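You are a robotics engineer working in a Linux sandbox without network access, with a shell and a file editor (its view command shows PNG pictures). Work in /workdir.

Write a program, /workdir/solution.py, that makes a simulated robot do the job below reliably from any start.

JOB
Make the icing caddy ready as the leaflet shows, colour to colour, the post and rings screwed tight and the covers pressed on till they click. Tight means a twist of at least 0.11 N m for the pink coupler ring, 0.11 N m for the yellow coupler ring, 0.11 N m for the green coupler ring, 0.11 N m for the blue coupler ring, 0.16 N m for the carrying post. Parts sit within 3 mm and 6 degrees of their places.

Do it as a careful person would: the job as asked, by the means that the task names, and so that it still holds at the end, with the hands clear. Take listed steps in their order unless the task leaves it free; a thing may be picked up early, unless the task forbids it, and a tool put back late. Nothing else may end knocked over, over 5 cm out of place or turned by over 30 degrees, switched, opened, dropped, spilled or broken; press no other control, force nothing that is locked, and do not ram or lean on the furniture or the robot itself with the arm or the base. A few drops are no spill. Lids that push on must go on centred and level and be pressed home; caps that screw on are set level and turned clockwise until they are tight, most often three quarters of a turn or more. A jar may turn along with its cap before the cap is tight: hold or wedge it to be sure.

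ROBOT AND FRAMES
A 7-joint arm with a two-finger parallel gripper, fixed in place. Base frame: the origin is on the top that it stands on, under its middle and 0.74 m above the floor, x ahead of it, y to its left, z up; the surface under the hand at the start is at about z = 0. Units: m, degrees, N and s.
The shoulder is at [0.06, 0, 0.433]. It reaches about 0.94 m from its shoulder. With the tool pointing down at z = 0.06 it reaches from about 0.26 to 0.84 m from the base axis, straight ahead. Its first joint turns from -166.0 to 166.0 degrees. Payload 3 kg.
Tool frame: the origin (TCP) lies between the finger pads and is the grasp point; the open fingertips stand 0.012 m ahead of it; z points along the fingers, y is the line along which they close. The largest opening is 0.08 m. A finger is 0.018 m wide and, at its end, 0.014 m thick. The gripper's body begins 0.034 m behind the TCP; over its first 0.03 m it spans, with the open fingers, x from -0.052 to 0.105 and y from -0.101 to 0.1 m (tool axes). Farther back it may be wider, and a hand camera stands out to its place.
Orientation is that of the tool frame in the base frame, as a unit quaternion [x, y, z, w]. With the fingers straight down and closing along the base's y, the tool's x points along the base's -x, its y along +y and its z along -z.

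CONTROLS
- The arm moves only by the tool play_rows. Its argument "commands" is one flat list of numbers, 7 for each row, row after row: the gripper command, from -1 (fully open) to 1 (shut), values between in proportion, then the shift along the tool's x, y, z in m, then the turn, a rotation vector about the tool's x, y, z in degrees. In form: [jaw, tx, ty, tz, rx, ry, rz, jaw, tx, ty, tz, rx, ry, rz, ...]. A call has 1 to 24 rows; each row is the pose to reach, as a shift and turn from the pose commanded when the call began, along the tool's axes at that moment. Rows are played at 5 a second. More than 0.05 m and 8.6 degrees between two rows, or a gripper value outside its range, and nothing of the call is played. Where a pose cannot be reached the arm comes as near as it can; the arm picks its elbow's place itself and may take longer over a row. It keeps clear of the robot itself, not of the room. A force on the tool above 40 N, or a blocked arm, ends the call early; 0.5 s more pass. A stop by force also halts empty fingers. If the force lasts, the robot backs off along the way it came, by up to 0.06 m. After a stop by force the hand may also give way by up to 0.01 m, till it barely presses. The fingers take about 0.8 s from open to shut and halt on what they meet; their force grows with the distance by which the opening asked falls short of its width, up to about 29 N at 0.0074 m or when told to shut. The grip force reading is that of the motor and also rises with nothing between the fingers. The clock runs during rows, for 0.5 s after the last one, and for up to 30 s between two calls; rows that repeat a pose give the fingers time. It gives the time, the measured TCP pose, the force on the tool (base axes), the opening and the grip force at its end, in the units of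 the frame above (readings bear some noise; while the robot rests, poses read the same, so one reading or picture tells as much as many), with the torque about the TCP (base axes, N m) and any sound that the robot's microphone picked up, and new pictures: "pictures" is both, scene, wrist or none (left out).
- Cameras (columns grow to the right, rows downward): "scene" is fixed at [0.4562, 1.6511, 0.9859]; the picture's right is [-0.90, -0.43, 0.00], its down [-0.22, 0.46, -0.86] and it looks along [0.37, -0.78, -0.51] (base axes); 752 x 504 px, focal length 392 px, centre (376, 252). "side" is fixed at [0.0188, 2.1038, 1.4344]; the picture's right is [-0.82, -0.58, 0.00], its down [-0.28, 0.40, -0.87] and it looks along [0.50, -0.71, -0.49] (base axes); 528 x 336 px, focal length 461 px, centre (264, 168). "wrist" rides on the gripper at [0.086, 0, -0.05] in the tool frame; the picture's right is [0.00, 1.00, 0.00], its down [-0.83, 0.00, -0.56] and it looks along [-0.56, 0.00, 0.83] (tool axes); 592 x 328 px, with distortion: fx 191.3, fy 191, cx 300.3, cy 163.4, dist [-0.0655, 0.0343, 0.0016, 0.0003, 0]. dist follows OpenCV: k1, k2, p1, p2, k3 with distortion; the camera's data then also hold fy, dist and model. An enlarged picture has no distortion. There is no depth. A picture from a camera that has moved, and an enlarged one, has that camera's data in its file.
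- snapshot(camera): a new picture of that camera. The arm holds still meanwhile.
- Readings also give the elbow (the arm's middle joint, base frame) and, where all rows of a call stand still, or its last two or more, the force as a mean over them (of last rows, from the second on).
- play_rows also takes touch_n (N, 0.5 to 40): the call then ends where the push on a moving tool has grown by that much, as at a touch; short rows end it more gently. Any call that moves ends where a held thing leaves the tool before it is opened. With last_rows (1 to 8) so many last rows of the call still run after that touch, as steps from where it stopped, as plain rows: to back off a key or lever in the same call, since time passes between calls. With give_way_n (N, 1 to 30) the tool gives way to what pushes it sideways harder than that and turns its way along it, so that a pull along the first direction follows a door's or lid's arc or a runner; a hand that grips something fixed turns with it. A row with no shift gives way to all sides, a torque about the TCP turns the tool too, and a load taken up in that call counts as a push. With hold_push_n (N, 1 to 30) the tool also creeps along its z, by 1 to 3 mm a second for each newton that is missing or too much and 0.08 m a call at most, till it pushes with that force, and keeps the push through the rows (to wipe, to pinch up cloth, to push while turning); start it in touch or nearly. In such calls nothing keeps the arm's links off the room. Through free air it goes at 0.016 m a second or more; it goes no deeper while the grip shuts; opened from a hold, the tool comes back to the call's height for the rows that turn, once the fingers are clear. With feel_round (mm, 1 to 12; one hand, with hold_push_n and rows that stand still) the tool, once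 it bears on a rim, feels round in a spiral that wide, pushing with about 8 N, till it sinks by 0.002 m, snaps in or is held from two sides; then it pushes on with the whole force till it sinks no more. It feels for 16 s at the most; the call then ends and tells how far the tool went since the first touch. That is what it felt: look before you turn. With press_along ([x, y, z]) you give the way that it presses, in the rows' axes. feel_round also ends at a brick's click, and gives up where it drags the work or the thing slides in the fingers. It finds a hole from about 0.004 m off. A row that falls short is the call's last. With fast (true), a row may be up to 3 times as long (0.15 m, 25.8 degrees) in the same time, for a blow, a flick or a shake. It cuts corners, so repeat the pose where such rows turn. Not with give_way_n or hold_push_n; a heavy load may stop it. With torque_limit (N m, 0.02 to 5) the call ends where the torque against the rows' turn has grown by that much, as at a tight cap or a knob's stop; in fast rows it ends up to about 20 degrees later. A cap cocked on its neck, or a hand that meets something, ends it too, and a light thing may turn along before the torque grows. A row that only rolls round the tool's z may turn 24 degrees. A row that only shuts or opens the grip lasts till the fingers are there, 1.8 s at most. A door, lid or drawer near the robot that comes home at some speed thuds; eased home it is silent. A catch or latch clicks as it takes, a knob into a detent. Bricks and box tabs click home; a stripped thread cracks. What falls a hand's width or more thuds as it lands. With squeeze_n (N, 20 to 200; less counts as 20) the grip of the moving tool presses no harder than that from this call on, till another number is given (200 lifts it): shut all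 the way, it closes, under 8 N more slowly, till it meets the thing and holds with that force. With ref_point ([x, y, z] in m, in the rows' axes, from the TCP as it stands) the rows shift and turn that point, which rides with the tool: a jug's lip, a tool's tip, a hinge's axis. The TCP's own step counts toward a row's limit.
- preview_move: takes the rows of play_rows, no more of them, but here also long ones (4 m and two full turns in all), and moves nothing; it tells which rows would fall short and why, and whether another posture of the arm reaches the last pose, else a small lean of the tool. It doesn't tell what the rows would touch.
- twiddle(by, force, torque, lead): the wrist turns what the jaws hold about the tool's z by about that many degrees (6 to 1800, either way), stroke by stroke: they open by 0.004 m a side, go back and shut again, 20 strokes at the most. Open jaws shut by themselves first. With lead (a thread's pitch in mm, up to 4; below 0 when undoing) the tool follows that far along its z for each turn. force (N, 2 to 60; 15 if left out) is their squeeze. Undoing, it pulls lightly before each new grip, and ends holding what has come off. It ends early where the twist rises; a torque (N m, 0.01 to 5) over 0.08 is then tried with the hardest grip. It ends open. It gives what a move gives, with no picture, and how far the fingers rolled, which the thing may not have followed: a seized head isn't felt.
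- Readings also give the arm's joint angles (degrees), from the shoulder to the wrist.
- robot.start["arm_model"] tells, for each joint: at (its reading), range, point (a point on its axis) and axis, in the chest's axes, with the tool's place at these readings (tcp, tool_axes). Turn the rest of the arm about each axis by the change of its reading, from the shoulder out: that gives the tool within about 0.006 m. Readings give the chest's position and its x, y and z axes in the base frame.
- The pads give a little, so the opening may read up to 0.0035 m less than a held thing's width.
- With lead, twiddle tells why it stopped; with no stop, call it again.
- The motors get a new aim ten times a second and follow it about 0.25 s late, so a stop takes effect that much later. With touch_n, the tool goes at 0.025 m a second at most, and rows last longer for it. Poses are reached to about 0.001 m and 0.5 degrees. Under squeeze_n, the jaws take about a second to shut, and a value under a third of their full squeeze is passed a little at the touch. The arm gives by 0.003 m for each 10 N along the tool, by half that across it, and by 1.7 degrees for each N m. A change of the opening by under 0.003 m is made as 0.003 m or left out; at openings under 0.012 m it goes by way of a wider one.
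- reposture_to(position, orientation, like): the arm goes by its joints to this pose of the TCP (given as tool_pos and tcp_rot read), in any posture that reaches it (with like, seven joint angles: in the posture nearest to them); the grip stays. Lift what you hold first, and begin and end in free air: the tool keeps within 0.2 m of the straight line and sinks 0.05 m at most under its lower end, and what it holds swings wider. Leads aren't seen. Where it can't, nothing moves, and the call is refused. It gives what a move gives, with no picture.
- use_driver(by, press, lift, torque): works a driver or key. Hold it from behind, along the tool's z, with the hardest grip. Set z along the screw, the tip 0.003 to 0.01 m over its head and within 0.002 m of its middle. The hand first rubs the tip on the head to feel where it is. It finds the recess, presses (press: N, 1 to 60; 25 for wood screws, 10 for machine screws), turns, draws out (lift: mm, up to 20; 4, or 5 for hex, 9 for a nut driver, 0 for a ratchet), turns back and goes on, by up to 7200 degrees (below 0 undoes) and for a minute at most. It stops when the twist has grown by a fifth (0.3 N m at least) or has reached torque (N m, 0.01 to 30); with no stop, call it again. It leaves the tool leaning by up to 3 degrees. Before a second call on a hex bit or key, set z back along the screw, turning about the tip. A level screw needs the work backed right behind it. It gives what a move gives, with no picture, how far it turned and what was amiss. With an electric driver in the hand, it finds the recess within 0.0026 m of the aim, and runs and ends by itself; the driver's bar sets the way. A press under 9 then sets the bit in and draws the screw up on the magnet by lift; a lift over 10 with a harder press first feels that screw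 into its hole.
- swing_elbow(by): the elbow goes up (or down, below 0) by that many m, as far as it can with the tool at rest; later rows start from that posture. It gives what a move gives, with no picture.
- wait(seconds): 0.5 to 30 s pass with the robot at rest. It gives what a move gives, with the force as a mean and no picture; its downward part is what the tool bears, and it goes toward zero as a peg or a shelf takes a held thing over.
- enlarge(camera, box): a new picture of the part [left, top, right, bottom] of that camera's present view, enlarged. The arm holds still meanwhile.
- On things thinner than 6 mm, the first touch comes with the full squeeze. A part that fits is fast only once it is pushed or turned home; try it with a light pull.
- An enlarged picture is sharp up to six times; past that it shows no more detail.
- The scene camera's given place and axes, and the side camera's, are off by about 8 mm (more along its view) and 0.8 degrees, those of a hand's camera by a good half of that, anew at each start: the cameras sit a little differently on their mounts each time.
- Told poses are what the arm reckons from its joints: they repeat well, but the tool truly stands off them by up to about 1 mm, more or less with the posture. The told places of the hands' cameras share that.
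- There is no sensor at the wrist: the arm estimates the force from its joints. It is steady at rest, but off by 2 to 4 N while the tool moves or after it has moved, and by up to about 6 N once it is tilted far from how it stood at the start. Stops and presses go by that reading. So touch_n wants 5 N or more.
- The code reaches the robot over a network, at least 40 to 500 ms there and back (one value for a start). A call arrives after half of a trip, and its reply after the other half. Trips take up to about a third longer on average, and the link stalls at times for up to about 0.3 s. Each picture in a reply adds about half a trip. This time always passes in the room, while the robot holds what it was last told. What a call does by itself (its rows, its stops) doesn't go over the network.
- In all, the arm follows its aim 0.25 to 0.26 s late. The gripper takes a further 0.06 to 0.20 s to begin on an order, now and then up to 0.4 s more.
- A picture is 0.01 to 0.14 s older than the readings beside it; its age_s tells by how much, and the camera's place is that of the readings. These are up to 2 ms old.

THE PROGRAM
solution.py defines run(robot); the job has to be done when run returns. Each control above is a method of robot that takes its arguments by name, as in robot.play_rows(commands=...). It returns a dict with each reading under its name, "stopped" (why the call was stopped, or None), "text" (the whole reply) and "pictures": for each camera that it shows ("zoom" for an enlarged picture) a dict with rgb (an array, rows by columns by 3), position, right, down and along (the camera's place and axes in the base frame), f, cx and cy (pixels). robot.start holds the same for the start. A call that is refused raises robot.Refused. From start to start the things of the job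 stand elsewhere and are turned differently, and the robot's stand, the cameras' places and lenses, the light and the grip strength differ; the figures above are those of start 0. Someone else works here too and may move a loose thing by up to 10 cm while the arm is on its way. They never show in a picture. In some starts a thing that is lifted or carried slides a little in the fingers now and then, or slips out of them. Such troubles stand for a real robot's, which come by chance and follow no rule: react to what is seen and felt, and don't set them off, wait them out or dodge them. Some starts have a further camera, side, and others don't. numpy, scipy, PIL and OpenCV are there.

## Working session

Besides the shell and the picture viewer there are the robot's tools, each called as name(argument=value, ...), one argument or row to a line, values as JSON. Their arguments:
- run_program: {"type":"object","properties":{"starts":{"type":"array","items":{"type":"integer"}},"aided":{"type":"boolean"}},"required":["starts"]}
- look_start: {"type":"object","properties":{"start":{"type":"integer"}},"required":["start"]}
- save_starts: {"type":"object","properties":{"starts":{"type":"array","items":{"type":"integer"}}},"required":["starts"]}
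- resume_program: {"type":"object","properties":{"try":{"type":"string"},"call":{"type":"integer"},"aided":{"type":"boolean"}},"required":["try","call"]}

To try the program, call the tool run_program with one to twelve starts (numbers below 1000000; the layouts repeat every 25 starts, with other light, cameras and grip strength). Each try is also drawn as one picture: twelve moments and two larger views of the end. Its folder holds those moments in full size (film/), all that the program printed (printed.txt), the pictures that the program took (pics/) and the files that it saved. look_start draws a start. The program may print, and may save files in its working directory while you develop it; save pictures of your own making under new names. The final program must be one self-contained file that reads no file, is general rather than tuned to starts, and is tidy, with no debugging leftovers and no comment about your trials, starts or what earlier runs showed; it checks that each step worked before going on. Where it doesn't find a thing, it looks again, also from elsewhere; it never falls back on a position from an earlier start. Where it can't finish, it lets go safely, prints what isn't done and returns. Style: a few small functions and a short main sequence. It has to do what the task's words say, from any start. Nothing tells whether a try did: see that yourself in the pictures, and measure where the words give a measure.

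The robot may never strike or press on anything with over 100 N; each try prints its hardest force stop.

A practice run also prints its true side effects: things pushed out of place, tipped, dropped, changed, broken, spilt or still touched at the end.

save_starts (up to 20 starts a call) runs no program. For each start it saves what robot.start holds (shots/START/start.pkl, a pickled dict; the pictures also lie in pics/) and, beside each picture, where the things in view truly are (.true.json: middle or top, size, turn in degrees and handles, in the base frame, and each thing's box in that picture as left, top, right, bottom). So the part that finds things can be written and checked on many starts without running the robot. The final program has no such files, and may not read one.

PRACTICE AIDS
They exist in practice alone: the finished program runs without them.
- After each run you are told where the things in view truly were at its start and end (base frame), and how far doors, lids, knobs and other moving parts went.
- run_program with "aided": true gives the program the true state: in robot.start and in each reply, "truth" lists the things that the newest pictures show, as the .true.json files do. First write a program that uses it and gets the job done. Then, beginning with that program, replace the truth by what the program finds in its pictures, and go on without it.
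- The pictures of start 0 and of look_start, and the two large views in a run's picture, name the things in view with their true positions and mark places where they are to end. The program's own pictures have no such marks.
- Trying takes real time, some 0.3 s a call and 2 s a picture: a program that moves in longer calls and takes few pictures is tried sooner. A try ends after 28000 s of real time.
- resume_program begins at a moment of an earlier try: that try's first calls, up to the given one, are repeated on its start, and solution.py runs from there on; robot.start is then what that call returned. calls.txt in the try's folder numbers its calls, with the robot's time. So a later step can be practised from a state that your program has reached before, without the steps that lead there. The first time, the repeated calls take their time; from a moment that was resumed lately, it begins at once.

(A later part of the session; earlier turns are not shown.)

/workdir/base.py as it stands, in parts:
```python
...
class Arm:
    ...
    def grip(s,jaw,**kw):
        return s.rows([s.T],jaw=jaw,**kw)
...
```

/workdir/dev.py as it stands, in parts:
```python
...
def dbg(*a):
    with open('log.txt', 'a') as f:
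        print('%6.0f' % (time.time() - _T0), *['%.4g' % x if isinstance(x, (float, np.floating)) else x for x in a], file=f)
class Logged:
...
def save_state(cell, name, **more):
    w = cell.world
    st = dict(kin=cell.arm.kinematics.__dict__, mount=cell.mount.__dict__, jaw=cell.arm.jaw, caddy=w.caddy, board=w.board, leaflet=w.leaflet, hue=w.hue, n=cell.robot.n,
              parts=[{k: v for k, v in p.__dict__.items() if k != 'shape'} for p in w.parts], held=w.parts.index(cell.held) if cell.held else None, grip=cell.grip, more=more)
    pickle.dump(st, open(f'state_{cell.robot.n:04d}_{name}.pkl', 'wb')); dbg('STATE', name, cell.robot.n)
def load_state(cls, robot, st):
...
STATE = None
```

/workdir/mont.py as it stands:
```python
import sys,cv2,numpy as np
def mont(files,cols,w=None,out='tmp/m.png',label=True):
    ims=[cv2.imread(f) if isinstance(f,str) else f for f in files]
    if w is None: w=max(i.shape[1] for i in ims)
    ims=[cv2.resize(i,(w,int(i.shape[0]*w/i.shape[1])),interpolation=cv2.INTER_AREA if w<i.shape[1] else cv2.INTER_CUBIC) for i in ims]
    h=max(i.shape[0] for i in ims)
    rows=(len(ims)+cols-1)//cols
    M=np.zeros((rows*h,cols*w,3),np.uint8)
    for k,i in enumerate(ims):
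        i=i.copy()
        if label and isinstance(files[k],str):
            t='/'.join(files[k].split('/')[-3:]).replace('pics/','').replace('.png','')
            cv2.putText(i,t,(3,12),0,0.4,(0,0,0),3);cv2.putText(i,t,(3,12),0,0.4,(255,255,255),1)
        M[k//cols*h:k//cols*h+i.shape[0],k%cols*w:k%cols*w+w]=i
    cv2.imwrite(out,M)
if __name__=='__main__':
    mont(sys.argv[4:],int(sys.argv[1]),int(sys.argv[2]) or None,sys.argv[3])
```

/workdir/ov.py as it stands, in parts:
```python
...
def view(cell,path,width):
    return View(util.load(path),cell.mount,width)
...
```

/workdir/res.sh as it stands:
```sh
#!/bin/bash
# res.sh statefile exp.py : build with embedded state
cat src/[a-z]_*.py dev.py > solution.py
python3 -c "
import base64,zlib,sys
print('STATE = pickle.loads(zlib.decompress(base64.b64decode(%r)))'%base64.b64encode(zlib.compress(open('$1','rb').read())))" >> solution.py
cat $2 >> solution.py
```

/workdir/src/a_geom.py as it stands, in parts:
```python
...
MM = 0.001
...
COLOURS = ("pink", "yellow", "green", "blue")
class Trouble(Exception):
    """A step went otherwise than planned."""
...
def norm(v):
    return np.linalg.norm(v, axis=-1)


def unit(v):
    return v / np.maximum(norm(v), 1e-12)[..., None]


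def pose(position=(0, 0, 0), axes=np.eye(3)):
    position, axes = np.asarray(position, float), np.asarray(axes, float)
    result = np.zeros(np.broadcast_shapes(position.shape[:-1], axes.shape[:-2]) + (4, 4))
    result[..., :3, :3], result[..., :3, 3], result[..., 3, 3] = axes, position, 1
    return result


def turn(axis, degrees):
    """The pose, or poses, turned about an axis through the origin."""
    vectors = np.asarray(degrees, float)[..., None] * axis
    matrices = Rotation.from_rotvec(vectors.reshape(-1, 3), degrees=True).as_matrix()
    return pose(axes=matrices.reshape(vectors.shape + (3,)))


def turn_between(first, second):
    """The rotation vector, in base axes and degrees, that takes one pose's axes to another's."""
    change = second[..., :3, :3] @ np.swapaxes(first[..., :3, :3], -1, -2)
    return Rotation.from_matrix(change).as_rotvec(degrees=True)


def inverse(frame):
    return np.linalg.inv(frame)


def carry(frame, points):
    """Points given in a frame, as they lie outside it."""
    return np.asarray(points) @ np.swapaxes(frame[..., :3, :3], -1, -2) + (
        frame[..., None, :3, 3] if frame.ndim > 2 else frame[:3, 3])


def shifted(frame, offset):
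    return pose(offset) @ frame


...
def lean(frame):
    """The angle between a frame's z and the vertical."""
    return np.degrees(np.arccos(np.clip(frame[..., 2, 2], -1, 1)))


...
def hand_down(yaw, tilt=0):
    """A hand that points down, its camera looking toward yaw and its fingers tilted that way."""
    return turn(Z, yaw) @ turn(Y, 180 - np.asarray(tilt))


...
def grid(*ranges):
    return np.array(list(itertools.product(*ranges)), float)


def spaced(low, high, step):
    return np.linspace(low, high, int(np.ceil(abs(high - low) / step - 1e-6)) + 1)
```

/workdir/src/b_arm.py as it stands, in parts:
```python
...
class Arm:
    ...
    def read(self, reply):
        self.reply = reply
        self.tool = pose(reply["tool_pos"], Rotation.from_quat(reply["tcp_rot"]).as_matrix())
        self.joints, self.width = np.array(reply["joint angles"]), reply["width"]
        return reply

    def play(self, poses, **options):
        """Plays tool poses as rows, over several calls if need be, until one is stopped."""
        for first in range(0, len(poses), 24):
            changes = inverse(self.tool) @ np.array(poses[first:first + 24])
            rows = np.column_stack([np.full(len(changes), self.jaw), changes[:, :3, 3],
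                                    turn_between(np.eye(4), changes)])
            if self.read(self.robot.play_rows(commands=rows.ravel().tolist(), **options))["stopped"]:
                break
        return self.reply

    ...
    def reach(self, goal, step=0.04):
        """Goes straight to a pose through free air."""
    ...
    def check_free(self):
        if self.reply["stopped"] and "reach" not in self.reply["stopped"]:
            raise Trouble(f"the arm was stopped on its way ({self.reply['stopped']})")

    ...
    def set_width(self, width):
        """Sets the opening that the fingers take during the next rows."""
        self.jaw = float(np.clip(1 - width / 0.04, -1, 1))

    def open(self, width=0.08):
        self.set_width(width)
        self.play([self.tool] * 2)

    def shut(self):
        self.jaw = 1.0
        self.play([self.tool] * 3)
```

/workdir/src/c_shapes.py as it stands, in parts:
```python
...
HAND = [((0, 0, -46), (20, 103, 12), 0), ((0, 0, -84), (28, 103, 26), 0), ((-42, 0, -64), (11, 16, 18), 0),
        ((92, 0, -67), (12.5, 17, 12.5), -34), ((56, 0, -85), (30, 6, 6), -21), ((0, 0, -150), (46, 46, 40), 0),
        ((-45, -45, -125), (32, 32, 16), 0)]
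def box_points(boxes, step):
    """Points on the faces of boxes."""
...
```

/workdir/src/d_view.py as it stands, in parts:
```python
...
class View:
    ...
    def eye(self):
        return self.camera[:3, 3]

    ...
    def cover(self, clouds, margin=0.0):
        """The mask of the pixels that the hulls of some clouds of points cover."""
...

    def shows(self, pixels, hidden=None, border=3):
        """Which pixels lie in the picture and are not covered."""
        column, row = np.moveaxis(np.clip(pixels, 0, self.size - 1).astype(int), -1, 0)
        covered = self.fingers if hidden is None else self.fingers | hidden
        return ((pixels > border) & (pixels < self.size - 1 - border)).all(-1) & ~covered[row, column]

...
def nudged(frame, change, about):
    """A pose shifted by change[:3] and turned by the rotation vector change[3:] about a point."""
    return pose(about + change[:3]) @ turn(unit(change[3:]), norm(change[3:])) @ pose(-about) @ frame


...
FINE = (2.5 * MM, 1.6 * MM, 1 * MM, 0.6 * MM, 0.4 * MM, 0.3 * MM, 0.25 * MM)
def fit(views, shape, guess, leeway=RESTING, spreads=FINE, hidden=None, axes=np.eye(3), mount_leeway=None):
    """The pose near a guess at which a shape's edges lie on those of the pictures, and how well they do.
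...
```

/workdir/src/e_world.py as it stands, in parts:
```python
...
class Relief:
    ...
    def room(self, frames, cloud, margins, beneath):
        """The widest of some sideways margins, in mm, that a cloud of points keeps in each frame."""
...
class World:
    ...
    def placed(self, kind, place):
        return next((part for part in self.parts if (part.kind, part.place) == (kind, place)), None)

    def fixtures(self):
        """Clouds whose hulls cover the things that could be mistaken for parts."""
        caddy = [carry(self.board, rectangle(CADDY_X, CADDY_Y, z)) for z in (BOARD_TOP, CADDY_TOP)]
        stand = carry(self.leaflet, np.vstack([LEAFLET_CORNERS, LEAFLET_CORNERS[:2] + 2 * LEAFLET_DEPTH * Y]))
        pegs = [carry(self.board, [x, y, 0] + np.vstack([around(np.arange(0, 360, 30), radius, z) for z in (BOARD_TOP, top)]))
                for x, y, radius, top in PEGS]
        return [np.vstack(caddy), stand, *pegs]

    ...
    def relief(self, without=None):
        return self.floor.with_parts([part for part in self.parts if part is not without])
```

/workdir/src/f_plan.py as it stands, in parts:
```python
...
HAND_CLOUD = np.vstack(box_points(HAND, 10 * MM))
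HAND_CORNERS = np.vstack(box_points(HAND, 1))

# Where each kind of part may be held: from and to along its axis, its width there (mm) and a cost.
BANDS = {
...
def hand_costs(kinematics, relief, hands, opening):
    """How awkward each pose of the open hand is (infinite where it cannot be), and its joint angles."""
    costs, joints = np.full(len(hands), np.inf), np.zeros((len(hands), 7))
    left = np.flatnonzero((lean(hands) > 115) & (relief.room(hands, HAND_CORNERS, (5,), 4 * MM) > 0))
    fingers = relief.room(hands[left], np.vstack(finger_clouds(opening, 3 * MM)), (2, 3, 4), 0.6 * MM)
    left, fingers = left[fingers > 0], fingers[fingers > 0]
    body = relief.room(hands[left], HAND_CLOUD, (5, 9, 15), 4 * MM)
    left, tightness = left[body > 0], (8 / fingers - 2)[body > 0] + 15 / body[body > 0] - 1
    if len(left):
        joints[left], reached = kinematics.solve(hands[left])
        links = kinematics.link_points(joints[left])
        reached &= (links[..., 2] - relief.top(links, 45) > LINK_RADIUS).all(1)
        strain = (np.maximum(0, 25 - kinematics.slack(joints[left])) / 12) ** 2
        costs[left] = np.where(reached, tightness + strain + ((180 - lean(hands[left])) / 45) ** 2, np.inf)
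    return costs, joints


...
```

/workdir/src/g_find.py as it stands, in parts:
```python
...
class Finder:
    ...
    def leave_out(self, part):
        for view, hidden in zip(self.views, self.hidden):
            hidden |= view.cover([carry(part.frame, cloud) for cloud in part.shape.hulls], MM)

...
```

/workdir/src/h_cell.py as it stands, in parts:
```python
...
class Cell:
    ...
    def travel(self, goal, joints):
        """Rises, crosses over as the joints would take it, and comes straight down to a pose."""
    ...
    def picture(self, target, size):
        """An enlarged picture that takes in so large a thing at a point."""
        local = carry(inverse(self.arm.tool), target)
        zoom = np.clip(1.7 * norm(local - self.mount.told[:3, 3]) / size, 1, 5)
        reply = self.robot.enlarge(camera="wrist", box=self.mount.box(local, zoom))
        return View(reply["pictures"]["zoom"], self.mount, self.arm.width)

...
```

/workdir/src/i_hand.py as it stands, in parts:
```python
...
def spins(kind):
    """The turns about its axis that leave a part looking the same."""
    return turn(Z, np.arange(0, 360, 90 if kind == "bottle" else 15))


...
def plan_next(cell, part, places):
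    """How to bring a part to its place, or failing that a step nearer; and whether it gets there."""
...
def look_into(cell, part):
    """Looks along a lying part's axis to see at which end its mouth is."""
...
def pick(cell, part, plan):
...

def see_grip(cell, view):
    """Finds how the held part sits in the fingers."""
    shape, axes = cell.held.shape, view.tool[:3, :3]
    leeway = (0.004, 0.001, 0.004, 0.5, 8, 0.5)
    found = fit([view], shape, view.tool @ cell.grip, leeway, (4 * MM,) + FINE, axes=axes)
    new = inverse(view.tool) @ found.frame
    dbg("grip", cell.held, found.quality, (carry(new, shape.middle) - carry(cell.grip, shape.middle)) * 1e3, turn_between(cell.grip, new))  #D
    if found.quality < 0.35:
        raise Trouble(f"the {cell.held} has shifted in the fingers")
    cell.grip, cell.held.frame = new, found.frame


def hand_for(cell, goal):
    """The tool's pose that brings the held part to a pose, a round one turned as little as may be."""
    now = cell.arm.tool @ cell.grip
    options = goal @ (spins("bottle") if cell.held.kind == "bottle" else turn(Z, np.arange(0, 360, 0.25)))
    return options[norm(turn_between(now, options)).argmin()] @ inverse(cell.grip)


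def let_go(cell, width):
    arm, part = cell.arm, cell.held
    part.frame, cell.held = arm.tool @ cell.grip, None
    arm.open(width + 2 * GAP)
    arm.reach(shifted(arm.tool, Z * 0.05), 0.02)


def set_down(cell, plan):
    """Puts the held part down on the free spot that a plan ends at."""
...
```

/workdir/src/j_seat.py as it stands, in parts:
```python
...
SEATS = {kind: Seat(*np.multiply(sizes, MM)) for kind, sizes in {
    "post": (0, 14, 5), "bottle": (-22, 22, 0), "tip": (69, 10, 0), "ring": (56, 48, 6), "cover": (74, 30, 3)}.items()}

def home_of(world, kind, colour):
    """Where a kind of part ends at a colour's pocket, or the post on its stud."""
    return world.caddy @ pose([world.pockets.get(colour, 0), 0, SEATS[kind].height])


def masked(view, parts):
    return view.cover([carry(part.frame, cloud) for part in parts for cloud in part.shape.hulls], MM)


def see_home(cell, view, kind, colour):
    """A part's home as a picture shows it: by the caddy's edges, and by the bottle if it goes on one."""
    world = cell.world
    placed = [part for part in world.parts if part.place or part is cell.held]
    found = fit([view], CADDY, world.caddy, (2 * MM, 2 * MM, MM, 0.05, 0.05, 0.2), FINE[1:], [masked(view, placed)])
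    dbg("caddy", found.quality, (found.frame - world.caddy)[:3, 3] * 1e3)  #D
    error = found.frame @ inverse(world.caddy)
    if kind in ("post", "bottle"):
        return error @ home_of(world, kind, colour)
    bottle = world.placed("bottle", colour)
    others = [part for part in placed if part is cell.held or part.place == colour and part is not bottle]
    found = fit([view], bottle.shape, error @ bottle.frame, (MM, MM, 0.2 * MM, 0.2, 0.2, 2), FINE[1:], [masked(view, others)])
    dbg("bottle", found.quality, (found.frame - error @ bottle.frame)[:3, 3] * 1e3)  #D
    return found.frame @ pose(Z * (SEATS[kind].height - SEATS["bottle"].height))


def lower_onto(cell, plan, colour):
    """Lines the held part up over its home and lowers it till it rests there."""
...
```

View /workdir/tmp/a.png

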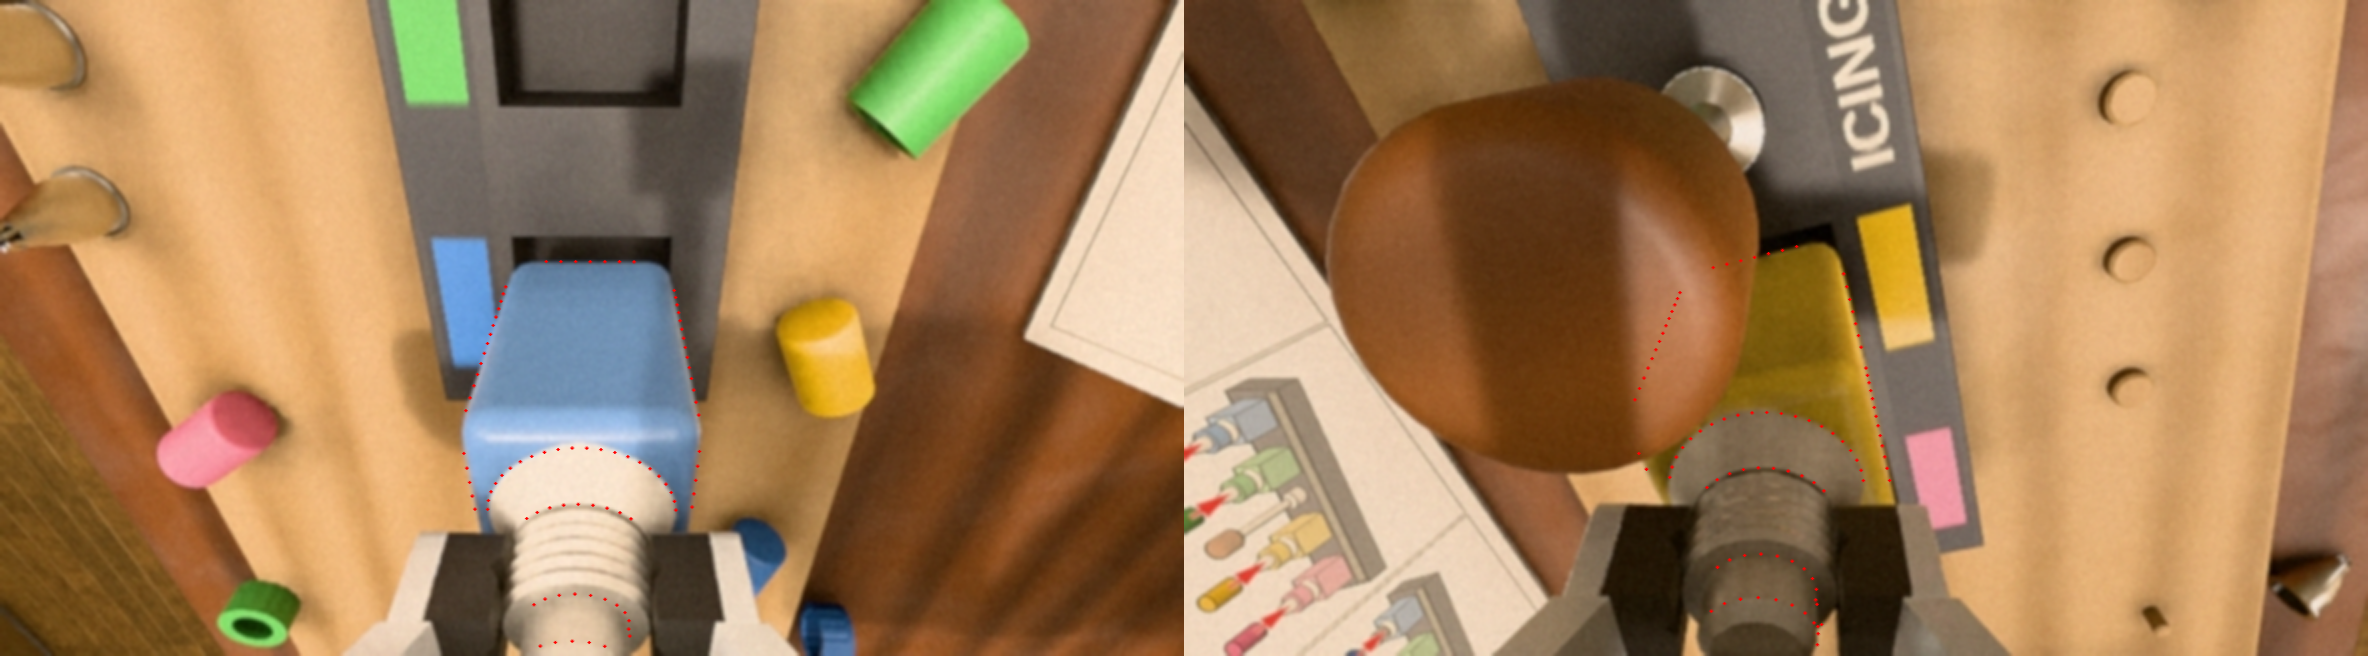

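```bash
cd /workdir
python3 - <<'E'
s=open('src/b_arm.py').read()
s=s.replace('''    def play(self, poses, **options):
        """Plays tool poses as rows, over several calls if need be, until one is stopped."""
        for first in range(0, len(poses), 24):
            changes = inverse(self.tool) @ np.array(poses[first:first + 24])
            rows = np.column_stack([np.full(len(changes), self.jaw), changes[:, :3, 3],
                                    turn_between(np.eye(4), changes)])
''','''    def play(self, poses, jaws=None, **options):
        """Plays tool poses as rows, over several calls if need be, until one is stopped."""
        jaws = [self.jaw] * len(poses) if jaws is None else jaws
        for first in range(0, len(poses), 24):
            changes = inverse(self.tool) @ np.array(poses[first:first + 24])
            rows = np.column_stack([jaws[first:first + 24], changes[:, :3, 3], turn_between(np.eye(4), changes)])
''')
open('src/b_arm.py','w').write(s)

s=open('src/f_plan.py').read()
s=s.replace('''HAND_CORNERS = np.vstack(box_points(HAND, 1))
''','''HAND_CORNERS = np.vstack(box_points(HAND, 1))
SIGHT_LINE = np.linspace((0.08, 0, -0.055), (0.04, 0, -0.03), 8)
''')
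s=s.replace('''        costs[left] = np.where(reached, tightness + strain + ((180 - lean(hands[left])) / 45) ** 2, np.inf)''','''        blind = relief.room(hands[left], SIGHT_LINE, (9,), 0) == 0
        costs[left] = np.where(reached, tightness + strain + 1.5 * blind + ((180 - lean(hands[left])) / 45) ** 2, np.inf)''')
open('src/f_plan.py','w').write(s)

s=open('src/d_view.py').read()
s=s.replace('''    def shows(self''','''    def covered_by(self, parts, behind=None):
        """The mask of the pixels that parts cover, or only what of them stands in front of a point."""
        clouds = [carry(part.frame, cloud) for part in parts for cloud in part.shape.hulls]
        return self.cover([cloud for cloud in clouds if behind is None
                           or norm(cloud.mean(0) - self.eye) < norm(behind - self.eye)], MM)

    def shows(self''')
open('src/d_view.py','w').write(s)

s=open('src/g_find.py').read()
s=s.replace("hidden |= view.cover([carry(part.frame, cloud) for cloud in part.shape.hulls], MM)","hidden |= view.covered_by([part])")
open('src/g_find.py','w').write(s)

s=open('src/i_hand.py').read()
old=s[s.index("def see_grip("):s.index("def hand_for")]
new='''def see_grip(cell, view):
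    """Finds how the held part sits in the fingers: it may have slid or swung down."""
    part, expected, across = cell.held, view.tool @ cell.grip, view.tool[:3, 1]
    down = unit(np.cross(across, np.cross(across, Z)))
    hidden = view.covered_by([other for other in cell.world.parts if other is not part], view.tool[:3, 3])
    fits = []
    for slides, swings in (((0, 4), (0,)), ((0, 4, 8, 12), (-24, -12, 0, 12, 24))):
        fits += [fit([view], part.shape, nudged(expected, np.append(slide * MM * down, swing * across), view.tool[:3, 3]),
                     (1.5 * MM, MM, 4 * MM, 0.5, 8, 0.5), FINE, [hidden], np.column_stack([np.cross(across, down), across, down]))
                 for slide, swing in grid(slides, swings)]
        found = max(fits, key=lambda one: one.evidence)
        if found.quality > 0.6:
            break
    new = inverse(view.tool) @ found.frame
    dbg("grip", part, found.quality, (carry(new, part.shape.middle) - carry(cell.grip, part.shape.middle)) * 1e3, turn_between(cell.grip, new))  #D
    if found.quality < 0.35:
        raise Trouble(f"the {part} has shifted in the fingers")
    cell.grip, part.frame = new, found.frame


'''
s=s.replace(old,new)
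open('src/i_hand.py','w').write(s)

s=open('src/j_seat.py').read()
s=s[:s.index("def masked")]+s[s.index("def see_home"):]
s=s.replace("[masked(view, placed)]","[view.covered_by(placed)]")
s=s.replace('''    others = [part for part in placed if part is cell.held or part.place == colour and part is not bottle]
''','''    hidden = view.covered_by([part for part in placed if part is not bottle], bottle.middle) | view.cover(world.fixtures()[:1], -1)
''').replace("[masked(view, others)]","[hidden]").replace(" | view.cover(world.fixtures()[:1], -1)","")
s=s.replace('"tip": (69, 10, 0), "ring": (56, 48, 6), "cover": (74, 30, 3)','"tip": (69.5, 9.5, 0), "ring": (56.5, 48, 6), "cover": (74, 30, 3)')
s+='''

def free_turn(cell, hand, opening):
    """The pose and joints from which the open hand can turn farthest clockwise, and by how much."""
    hands = hand @ turn(Z, np.arange(0, 360, 7.5))
    costs, joints = hand_costs(cell.arm.kinematics, cell.world.relief(), hands, opening)
    goes_on = np.isfinite(costs + np.roll(costs, -1)) & (np.abs(joints - np.roll(joints, -1, 0))[:, 6] < 20)
    steps = np.cumprod([np.roll(goes_on, -count) for count in range(24)], 0).sum(0)
    if steps.max() < 4:
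        raise Trouble("there is no room to turn")
    first = np.argmax(steps - np.abs(joints - cell.arm.joints).sum(1) / 1000 - np.minimum(costs, 9) / 20)
    return hands[first], joints[first], 7.5 * steps[first]


def turn_back(arm, start, opening, angle):
    """Opens, turns back by an angle to the start of a stroke and grips again."""
    arm.set_width(opening)
    poses = [arm.tool, *start @ turn(Z, spaced(angle, 0, 22)), start, start, start]
    arm.play(poses, [arm.jaw] * (len(poses) - 2) + [1, 1])
    arm.jaw = 1.0
    arm.check_free()
'''
open('src/j_seat.py','w').write(s)
E
cat > exp9.py <<'E'

def bring(cell, part, place):
    while True:
        if part.kind in ('cover', 'ring') and part.doubtful and 60 < lean(part.frame) < 120: look_into(cell, part)
        plan, there = plan_next(cell, part, place @ spins(part.kind))
        dbg('plan', part, there, plan.cost, plan.grip.tilt, plan.grip.width, plan.grip.frame[:3, 3] * 1e3)
        pick(cell, part, plan)
        if there: return plan
        set_down(cell, plan)

def put(cell, part, colour):
    plan = bring(cell, part, home_of(cell.world, part.kind, colour))
    lower_onto(cell, plan, colour)
    let_go(cell, plan.grip.width); part.place = colour
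    v = cell.picture(part.middle, 0.08)
    f = fit([v], part.shape, part.frame, (0.003, 0.003, 0.004, 3, 3, 0.1), FINE)
    dbg('seated', f.quality, (f.frame - home_of(cell.world, part.kind, colour))[:3, 3] * 1e3, lean(f.frame))
    part.frame = f.frame
    cell.arm.play([cell.arm.tool])
    save_state(cell, part.kind)

def run(robot):
    robot = Logged(robot)
    cell = load_state(Cell, robot, STATE); W, arm = cell.world, cell.arm
    for p in W.parts:
        if p.place in COLOURS: p.frame = home_of(W, 'bottle', p.place) @ turn(Z, 0)
    get = lambda k, c: [p for p in W.parts if p.kind == k and p.colour == c and not p.place]
    for colour, xy in (('blue', (0.542, 0.474, 0)), ('yellow', (0.6, 0.378, 0))):
        put(cell, min(get('tip', None), key=lambda p: norm(p.middle - xy)), colour)
    for colour in ('yellow', 'blue'):
        put(cell, get('ring', colour)[0], colour)
E
./res.sh runs/013_start0/state_0188_bottle.pkl exp9.py
```

```text
(no output)
```

resume_program(
  try="013_start0",
  call=188,
)

```text
start 0: the program ran to its end; ended at 559 s after 81 calls; force stops 0; side effects: none; picture: runs/015_start0/film.png
truly, at the start (base frame, m): pink icing bottle middle [0.823, 0.088, 0.065], turned -41.0 degrees; star piping tip middle [0.568, 0.435, 0.032], turned 21.0 degrees; yellow icing bottle middle [0.621, 0.047, 0.065], turned 122.0 degrees; star piping tip middle [0.6, 0.378, 0.032], turned -112.0 degrees; green icing bottle middle [0.728, 0.049, 0.065], turned -98.0 degrees; star piping tip middle [0.859, 0.221, 0.008], turned -45.0 degrees; blue icing bottle middle [0.55, 0.098, 0.065], turned -13.0 degrees; star piping tip middle [0.542, 0.474, 0.032], turned -160.0 degrees; pink coupler ring middle [0.439, 0.204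, 0.023], turned 44.0 degrees; pink tip cover middle [0.471, 0.529, 0.028], turned -119.0 degrees; yellow coupler ring middle [0.24, 0.551, 0.023], turned -15.0 degrees; yellow tip cover middle [0.328, 0.337, 0.028], turned -72.0 degrees; green coupler ring middle [0.392, 0.646, 0.023], turned 88.0 degrees; green tip cover middle [0.392, 0.26, 0.028], turned -100.0 degrees; blue coupler ring middle [0.147, 0.44, 0.017], turned -48.0 degrees; blue tip cover middle [0.255, 0.428, 0.028], turned -89.0 degrees
truly, at the end (base frame, m): pink icing bottle middle [0.823, 0.088, 0.065], turned -41.0 degrees; star piping tip middle [0.568, 0.435, 0.032], turned 21.0 degrees; yellow icing bottle middle [0.545, 0.23, 0.075], turned 135.0 degrees; star piping tip middle [0.545, 0.231, 0.134], turned 30.0 degrees; green icing bottle middle [0.728, 0.049, 0.065], turned -98.0 degrees; star piping tip middle [0.859, 0.221, 0.008], turned -45.0 degrees; blue icing bottle middle [0.407, 0.37, 0.075], turned 45.0 degrees; star piping tip middle [0.407, 0.37, 0.134], turned -165.0 degrees; pink coupler ring middle [0.439, 0.204, 0.023], turned 44.0 degrees; pink tip cover middle [0.465, 0.53, 0.028], turned 170.0 degrees; yellow coupler ring middle [0.545, 0.23, 0.118], turned 123.0 degrees; yellow tip cover middle [0.325, 0.331, 0.028], turned -111.0 degrees; green coupler ring middle [0.392, 0.646, 0.023], turned 88.0 degrees; green tip cover middle [0.385, 0.259, 0.028], turned -171.0 degrees; blue coupler ring middle [0.407, 0.37, 0.118], turned -68.0 degrees; blue tip cover middle [0.249, 0.426, 0.028], turned -153.0 degrees
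```

```bash
cd /workdir && cat > sl.sh <<'E'
#!/bin/bash
# short log: sl.sh RUN [from-call]
f=$(ls -d runs/$1*)/log.txt
grep -E -v '^ *[0-9]+ #[0-9]+ pic$' $f | awk '/#[0-9]+ play/ && !/stopped|sound|heard|click|thud|crack|REFUSED|felt|since/ {next} {print}' | sed -E 's/ q \[[^]]*\]//; s/mean force: \[[^]]*\]//; s/; the commanded pose.*//; s/the force on the tool changed by as much as was asked/TOUCH/; s/the torque grew by the amount asked/TORQUE/; s/np.float64//g' | cut -c1-260
cat $(dirname $f)/printed.txt | tail -20
E
chmod +x sl.sh; ./sl.sh 015; python3 mont.py 4 620 tmp/a.png runs/015_start0/pics/*.png
```

```text
     5 plan tip True 1.39 0 0.0202 [-0.   0.  14.7]
    14 refit tip 0.7456 37.67 [-0.7333 -0.1712 -0.0018]
    29 grip tip 0.8174 [ 0.1441 -0.2554  0.2602] [ 0.0481  0.7066 -0.0005]
    29 caddy 0.9294 [-0.5239 -0.4495 -0.0397]
    29 bottle 0.7067 [-1.6649  0.2725 -0.0878]
    31 before [ 0.1263 -0.3148 14.5537]
    35 #201 play 10r j1.00 [ 0.5  0.2 22.6] [ 0.1  0.1 -0.2] {'touch_n': 7} -> t425.0 [406.5 370.1 130. ] F [0.4, -0.6, 1.0] T [0.07, 0.1, -0.14] w19.4 stopped in row 8: TOUCH
    35 touch [ 0.7263  0.4852 -1.2463]
    39 seated 0.7684 [-1.9871  0.0118  0.1762] 0.4021
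    40 STATE tip 205
    41 plan tip True 1.39 0 0.0202 [-0.   0.  14.7]
    47 refit tip 0.7512 38.29 [-0.7484 -0.3033 -0.0002]
    68 grip tip 0.7356 [ 0.5699 -0.1665 -0.1253] [-0.0181  0.2394  0.0001]
    68 caddy 0.8975 [-0.1414 -0.4503  0.1454]
    68 bottle 0.7875 [ 0.3216 -1.2737 -0.0941]
    73 before [-0.5897 -0.4037 14.8314]
    77 #221 play 10r j1.00 [ 0.3 -0.7 22.8] [-0.1  0.2 -0.1] {'touch_n': 7} -> t460.9 [546.1 229.3 130.4] F [1.8, 0.7, 0.7] T [-0.09, 0.23, -0.12] w19.1 stopped in row 7: TOUCH
    77 touch [ 0.2845 -0.0291 -0.6633]
    81 seated 0.7971 [ 0.1772 -1.9648  0.3752] 0.4987
    82 STATE tip 225
    84 plan yellow ring True 2.424 0 0.035 [-0.  0. 21.]
    91 refit yellow ring 0.8622 53.15 [ 0.226   0.292  -0.0036]
   114 grip yellow ring 0.8239 [-0.8927 -0.2744  0.8549] [-0.026  -0.6895 -0.0007]
   114 caddy 0.9474 [-0.0911 -0.2783 -0.0462]
   114 bottle 0.7705 [-1.067  -0.3389 -0.0346]
   119 before [-0.8202 -0.1505 52.274 ]
   126 #241 play 23r j1.00 [-1.6  0.2 60.3] [ 0.2 -0.3  0.1] {'touch_n': 7} -> t503.6 [545.  230.1 130.5] F [-0.6, -0.4, -0.2] T [0.07, 0.1, -0.04] w33.7 stopped in row 19: TOUCH
   126 touch [ 0.6492 -0.4921  5.2786]
   131 seated 0.6398 [-0.9617 -0.7539  5.9727] 0.8426
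   131 STATE ring 245
   141 refit blue ring 0.7357 40.95 [0.3291 0.0716 0.0001]
   141 plan blue ring True 6.461 52.5 0.035 [-9.5202  0.     10.3051]
   147 refit blue ring 0.8341 49.05 [-0.1547 -0.3423  0.0028]
   164 grip blue ring 0.7971 [-1.5329 -0.1859  0.6548] [-0.0351  1.2896  0.0479]
   164 caddy 0 [0. 0. 0.]
   164 bottle 0.03969 [-0.1822  0.2383  0.    ]
   168 before [-0.5296 -0.1742 52.8098]
   175 #265 play 23r j1.00 [49.3  0.1 35.7] [ 0.1 -0.2 -0.2] {'touch_n': 7} -> t553.8 [415.1 377.5 118.4] F [-0.4, 0.8, -1.1] T [-0.05, 0.02, 0.02] w33.7 stopped in row 18: TOUCH
   175 touch [-0.494   0.079   5.7211]
   179 seated 0.6873 [-0.964   0.4461  5.1204] 1.396
   180 STATE ring 269
```

View /workdir/tmp/a.png

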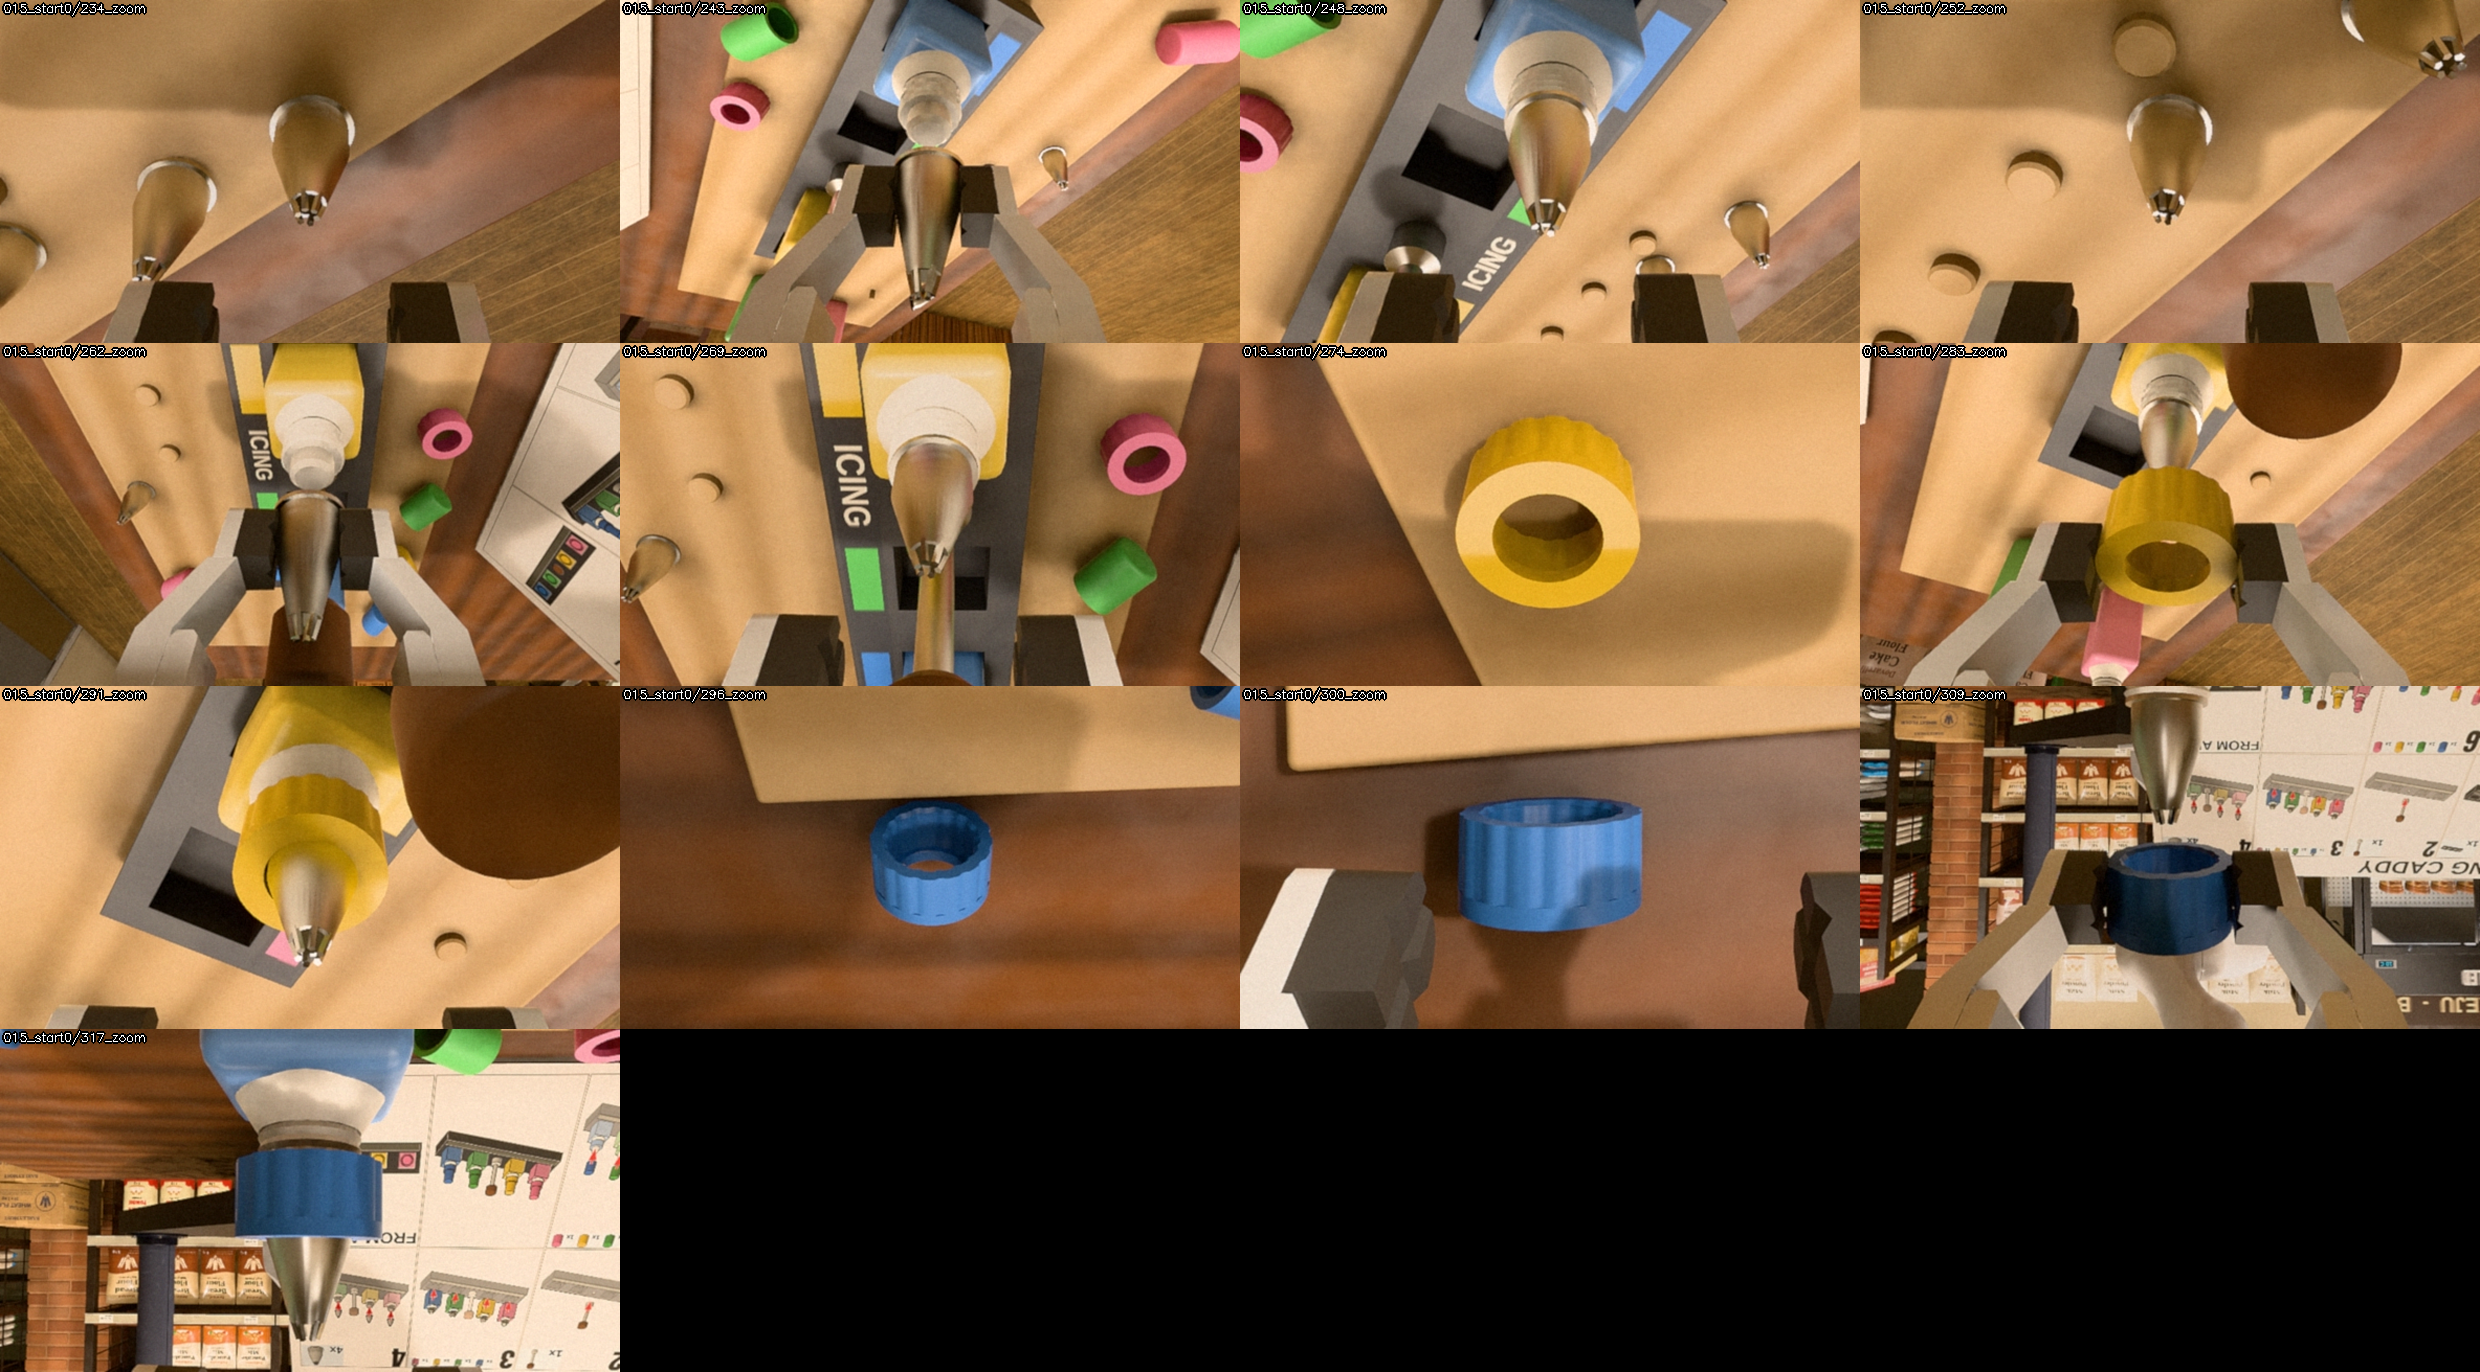

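```bash
cd /workdir
cat > exp10.py <<'E'

def run(robot):
    robot = Logged(robot)
    cell = load_state(Cell, robot, STATE); W, arm = cell.world, cell.arm
    for colour in ('yellow', 'blue'):
        ring = W.placed('ring', colour)
        hand = pose([*ring.frame[:2, 3], home_of(W, 'ring', colour)[2, 3] + 0.0225]) @ hand_down(0)
        start, joints, angle = free_turn(cell, hand, 0.043)
        dbg('stroke', angle, joints)
        arm.set_width(0.043); cell.travel(start, joints); arm.shut()
        for k in range(12):
            before = arm.tool
            arm.play(arm.tool @ turn(Z, spaced(0, angle, 15)[1:]), hold_push_n=4, torque_limit=0.25)
            done = -turn_between(before, arm.tool)[2]
            dbg('turned', done, arm.tool[2, 3] - before[2, 3], arm.reply['ft_torque'])
            if arm.reply['stopped']: break
            turn_back(arm, start, 0.043, angle)
        if colour == 'blue':
            for k in range(5):
                arm.play([arm.tool @ turn(Z, 3)] * 2); dbg(arm.reply['ft_torque'], arm.reply['finger_force'])
            for k in range(3):
                turn_back(arm, start, 0.043, done)
                for k in range(3):
                    arm.play([arm.tool @ turn(Z, a) for a in (15, 30, 45, 45)]); dbg(arm.reply['ft_torque'], arm.tool[2, 3])
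                done = 135
        arm.open(0.045); arm.reach(shifted(arm.tool, Z * 0.05))
        v = cell.picture(ring.middle, 0.08)
        f = fit([v], ring.shape, home_of(W, 'ring', colour), (0.003, 0.003, 0.004, 1, 1, 0.1), (4 * MM,) + FINE)
        dbg('seated', f.quality, (f.frame - home_of(W, 'ring', colour))[:3, 3] * 1e3, lean(f.frame))
        ring.frame = f.frame
    arm.play([arm.tool])
    save_state(cell, 'screwed')
E
./res.sh runs/015_start0/state_0269_ring.pkl exp10.py; tail -1 runs/015_start0/calls.txt
```

```text
269 558.4 s play_rows
```

resume_program(
  try="015_start0",
  call=269,
)

```text
start 0: the program crashed; ended at 679 s after 43 calls; force stops 0; side effects: icing ring blue is still touched; picture: runs/016_start0/film.png
truly, at the start (base frame, m): pink icing bottle middle [0.823, 0.088, 0.065], turned -41.0 degrees; star piping tip middle [0.568, 0.435, 0.032], turned 21.0 degrees; yellow icing bottle middle [0.621, 0.047, 0.065], turned 122.0 degrees; star piping tip middle [0.6, 0.378, 0.032], turned -112.0 degrees; green icing bottle middle [0.728, 0.049, 0.065], turned -98.0 degrees; star piping tip middle [0.859, 0.221, 0.008], turned -45.0 degrees; blue icing bottle middle [0.55, 0.098, 0.065], turned -13.0 degrees; star piping tip middle [0.542, 0.474, 0.032], turned -160.0 degrees; pink coupler ring middle [0.439, 0.204, 0.023], turned 44.0 degrees; pink tip cover middle [0.471, 0.529, 0.028], turned -119.0 degrees; yellow coupler ring middle [0.24, 0.551, 0.023], turned -15.0 degrees; yellow tip cover middle [0.328, 0.337, 0.028], turned -72.0 degrees; green coupler ring middle [0.392, 0.646, 0.023], turned 88.0 degrees; green tip cover middle [0.392, 0.26, 0.028], turned -100.0 degrees; blue coupler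 ring middle [0.147, 0.44, 0.017], turned -48.0 degrees; blue tip cover middle [0.255, 0.428, 0.028], turned -89.0 degrees
truly, at the end (base frame, m): pink icing bottle middle [0.823, 0.088, 0.065], turned -41.0 degrees; star piping tip middle [0.568, 0.435, 0.032], turned 21.0 degrees; yellow icing bottle middle [0.547, 0.23, 0.075], turned 135.0 degrees; star piping tip middle [0.547, 0.231, 0.134], turned 23.0 degrees; green icing bottle middle [0.728, 0.049, 0.065], turned -98.0 degrees; star piping tip middle [0.859, 0.221, 0.008], turned -45.0 degrees; blue icing bottle middle [0.407, 0.369, 0.075], turned 42.0 degrees; star piping tip middle [0.408, 0.369, 0.134], turned -170.0 degrees; pink coupler ring middle [0.439, 0.204, 0.023], turned 44.0 degrees; pink tip cover middle [0.465, 0.53, 0.028], turned 170.0 degrees; yellow coupler ring middle [0.547, 0.23, 0.113], turned 125.0 degrees; yellow tip cover middle [0.325, 0.331, 0.028], turned -111.0 degrees; green coupler ring middle [0.392, 0.646, 0.023], turned 88.0 degrees; green tip cover middle [0.385, 0.259, 0.028], turned -171.0 degrees; blue coupler ring middle [0.407, 0.369, 0.113], turned -80.0 degrees; blue tip cover middle [0.249, 0.426, 0.028], turned -153.0 degrees
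Traceback (most recent call last):
  File "solution.py", line 1434, in run
    turn_back(arm, start, 0.043, done)
    ~~~~~~~~~^^^^^^^^^^^^^^^^^^^^^^^^^
  File "solution.py", line 1367, in turn_back
    arm.play(poses, [arm.jaw] * (len(poses) - 2) + [1, 1])
    ~~~~~~~~^^^^^^^^^^^^^^^^^^^^^^^^^^^^^^^^^^^^^^^^^^^^^^
  File "solution.py", line 182, in play
    if self.read(self.robot.play_rows(commands=rows.ravel().tolist(), **options))["stopped"]:
                 ~~~~~~~~~~~~~~~~~~~~^^^^^^^^^^^^^^^^^^^^^^^^^^^^^^^^^^^^^^^^^^^
  File "solution.py", line 1388, in call
    try: r = getattr(self._r, name)(**k)
             ~~~~~~~~~~~~~~~~~~~~~~^^^^^
Refused: row 2 steps farther than a row can; nothing moved
```

```bash
cd /workdir && ./sl.sh 016; python3 mont.py 2 620 tmp/a.png runs/016_start0/pics/*.png
```

```text
   157 stroke 82.5 [ 25.3068  30.9921   0.0471 127.8586  -0.0741  21.1499  32.9141]
   175 turned 82.43 -0.0003 [-0.04, -0.17, -0.09]
   187 turned 82.59 -0.0006 [-0.1, 0.12, -0.11]
   197 turned 82.84 -0.0005 [-0.1, 0.08, -0.04]
   208 turned 83.18 -0.0006 [0.05, 0.09, -0.07]
   223 turned 82.73 -0.0005 [0.02, 0.17, -0.07]
   238 turned 82.73 -0.0008 [0.14, 0.34, -0.12]
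   250 turned 82.54 -0.0005 [-0.26, 0.25, -0.07]
   261 turned 82.94 -0.001 [0.05, 0.2, -0.04]
   273 #290 play 6r j1.00 [0. 0. 0.] [-0.  -0.  82.5] {'hold_push_n': 4, 'torque_limit': 0.25} -> t622.1 [545.2 229.8 124.7] F [1.1, 0.1, -1.0] T [0.03, 0.16, -0.1] w33.7 stopped in row 5: TORQUE
   273 turned 56.37 -0.0005 [0.03, 0.16, -0.1]
   278 seated 0.6111 [ 0.6323 -0.2662  0.2835] 0.7798
   278 stroke 180 [ 46.7088  28.169    0.1018 133.8065  -0.1637  18.0253 -73.0478]
   300 turned -179.7 -0.002 [0.05, 0.08, -0.1]
   320 turned -179.6 -0.0012 [0.04, 0.19, -0.15]
   339 turned -179.8 -0.0015 [-0.1, 0.1, -0.01]
   357 turned -179.8 -0.0012 [-0.06, 0.23, -0.02]
   369 #306 play 12r j1.00 [-0.  0.  0.] [  0.  -0. 180.] {'hold_push_n': 4, 'torque_limit': 0.25} -> t672.6 [405.9 371.8 124.2] F [2.6, 0.7, 1.3] T [-0.05, 0.3, -0.05] w34.0 stopped in row 2: TORQUE
   369 turned 6.268 -0.0005 [-0.05, 0.3, -0.05]
   372 [-0.09, -0.13, -0.01] 29.1
   375 [-0.04, 0.09, -0.09] 28.6
   378 [0.02, 0.15, 0.15] 28.9
   381 [0.15, -0.03, 0.31] 28.9
   384 [0.1, 0.01, 0.22] 30
   385 #312 play_rows 6r j1.00 [ 2.   0.  -1.9] [  0.1  -0.3 -20.3]  REFUSED row 2 steps farther than a row can; nothing moved
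  File "solution.py", line 1434, in run
    turn_back(arm, start, 0.043, done)
    ~~~~~~~~~^^^^^^^^^^^^^^^^^^^^^^^^^
  File "solution.py", line 1367, in turn_back
    arm.play(poses, [arm.jaw] * (len(poses) - 2) + [1, 1])
    ~~~~~~~~^^^^^^^^^^^^^^^^^^^^^^^^^^^^^^^^^^^^^^^^^^^^^^
  File "solution.py", line 182, in play
    if self.read(self.robot.play_rows(commands=rows.ravel().tolist(), **options))["stopped"]:
                 ~~~~~~~~~~~~~~~~~~~~^^^^^^^^^^^^^^^^^^^^^^^^^^^^^^^^^^^^^^^^^^^
  File "solution.py", line 1388, in call
    try: r = getattr(self._r, name)(**k)
             ~~~~~~~~~~~~~~~~~~~~~~^^^^^
           ~~~~~~~~~~~~^^
Refused: row 2 steps farther than a row can; nothing moved
```

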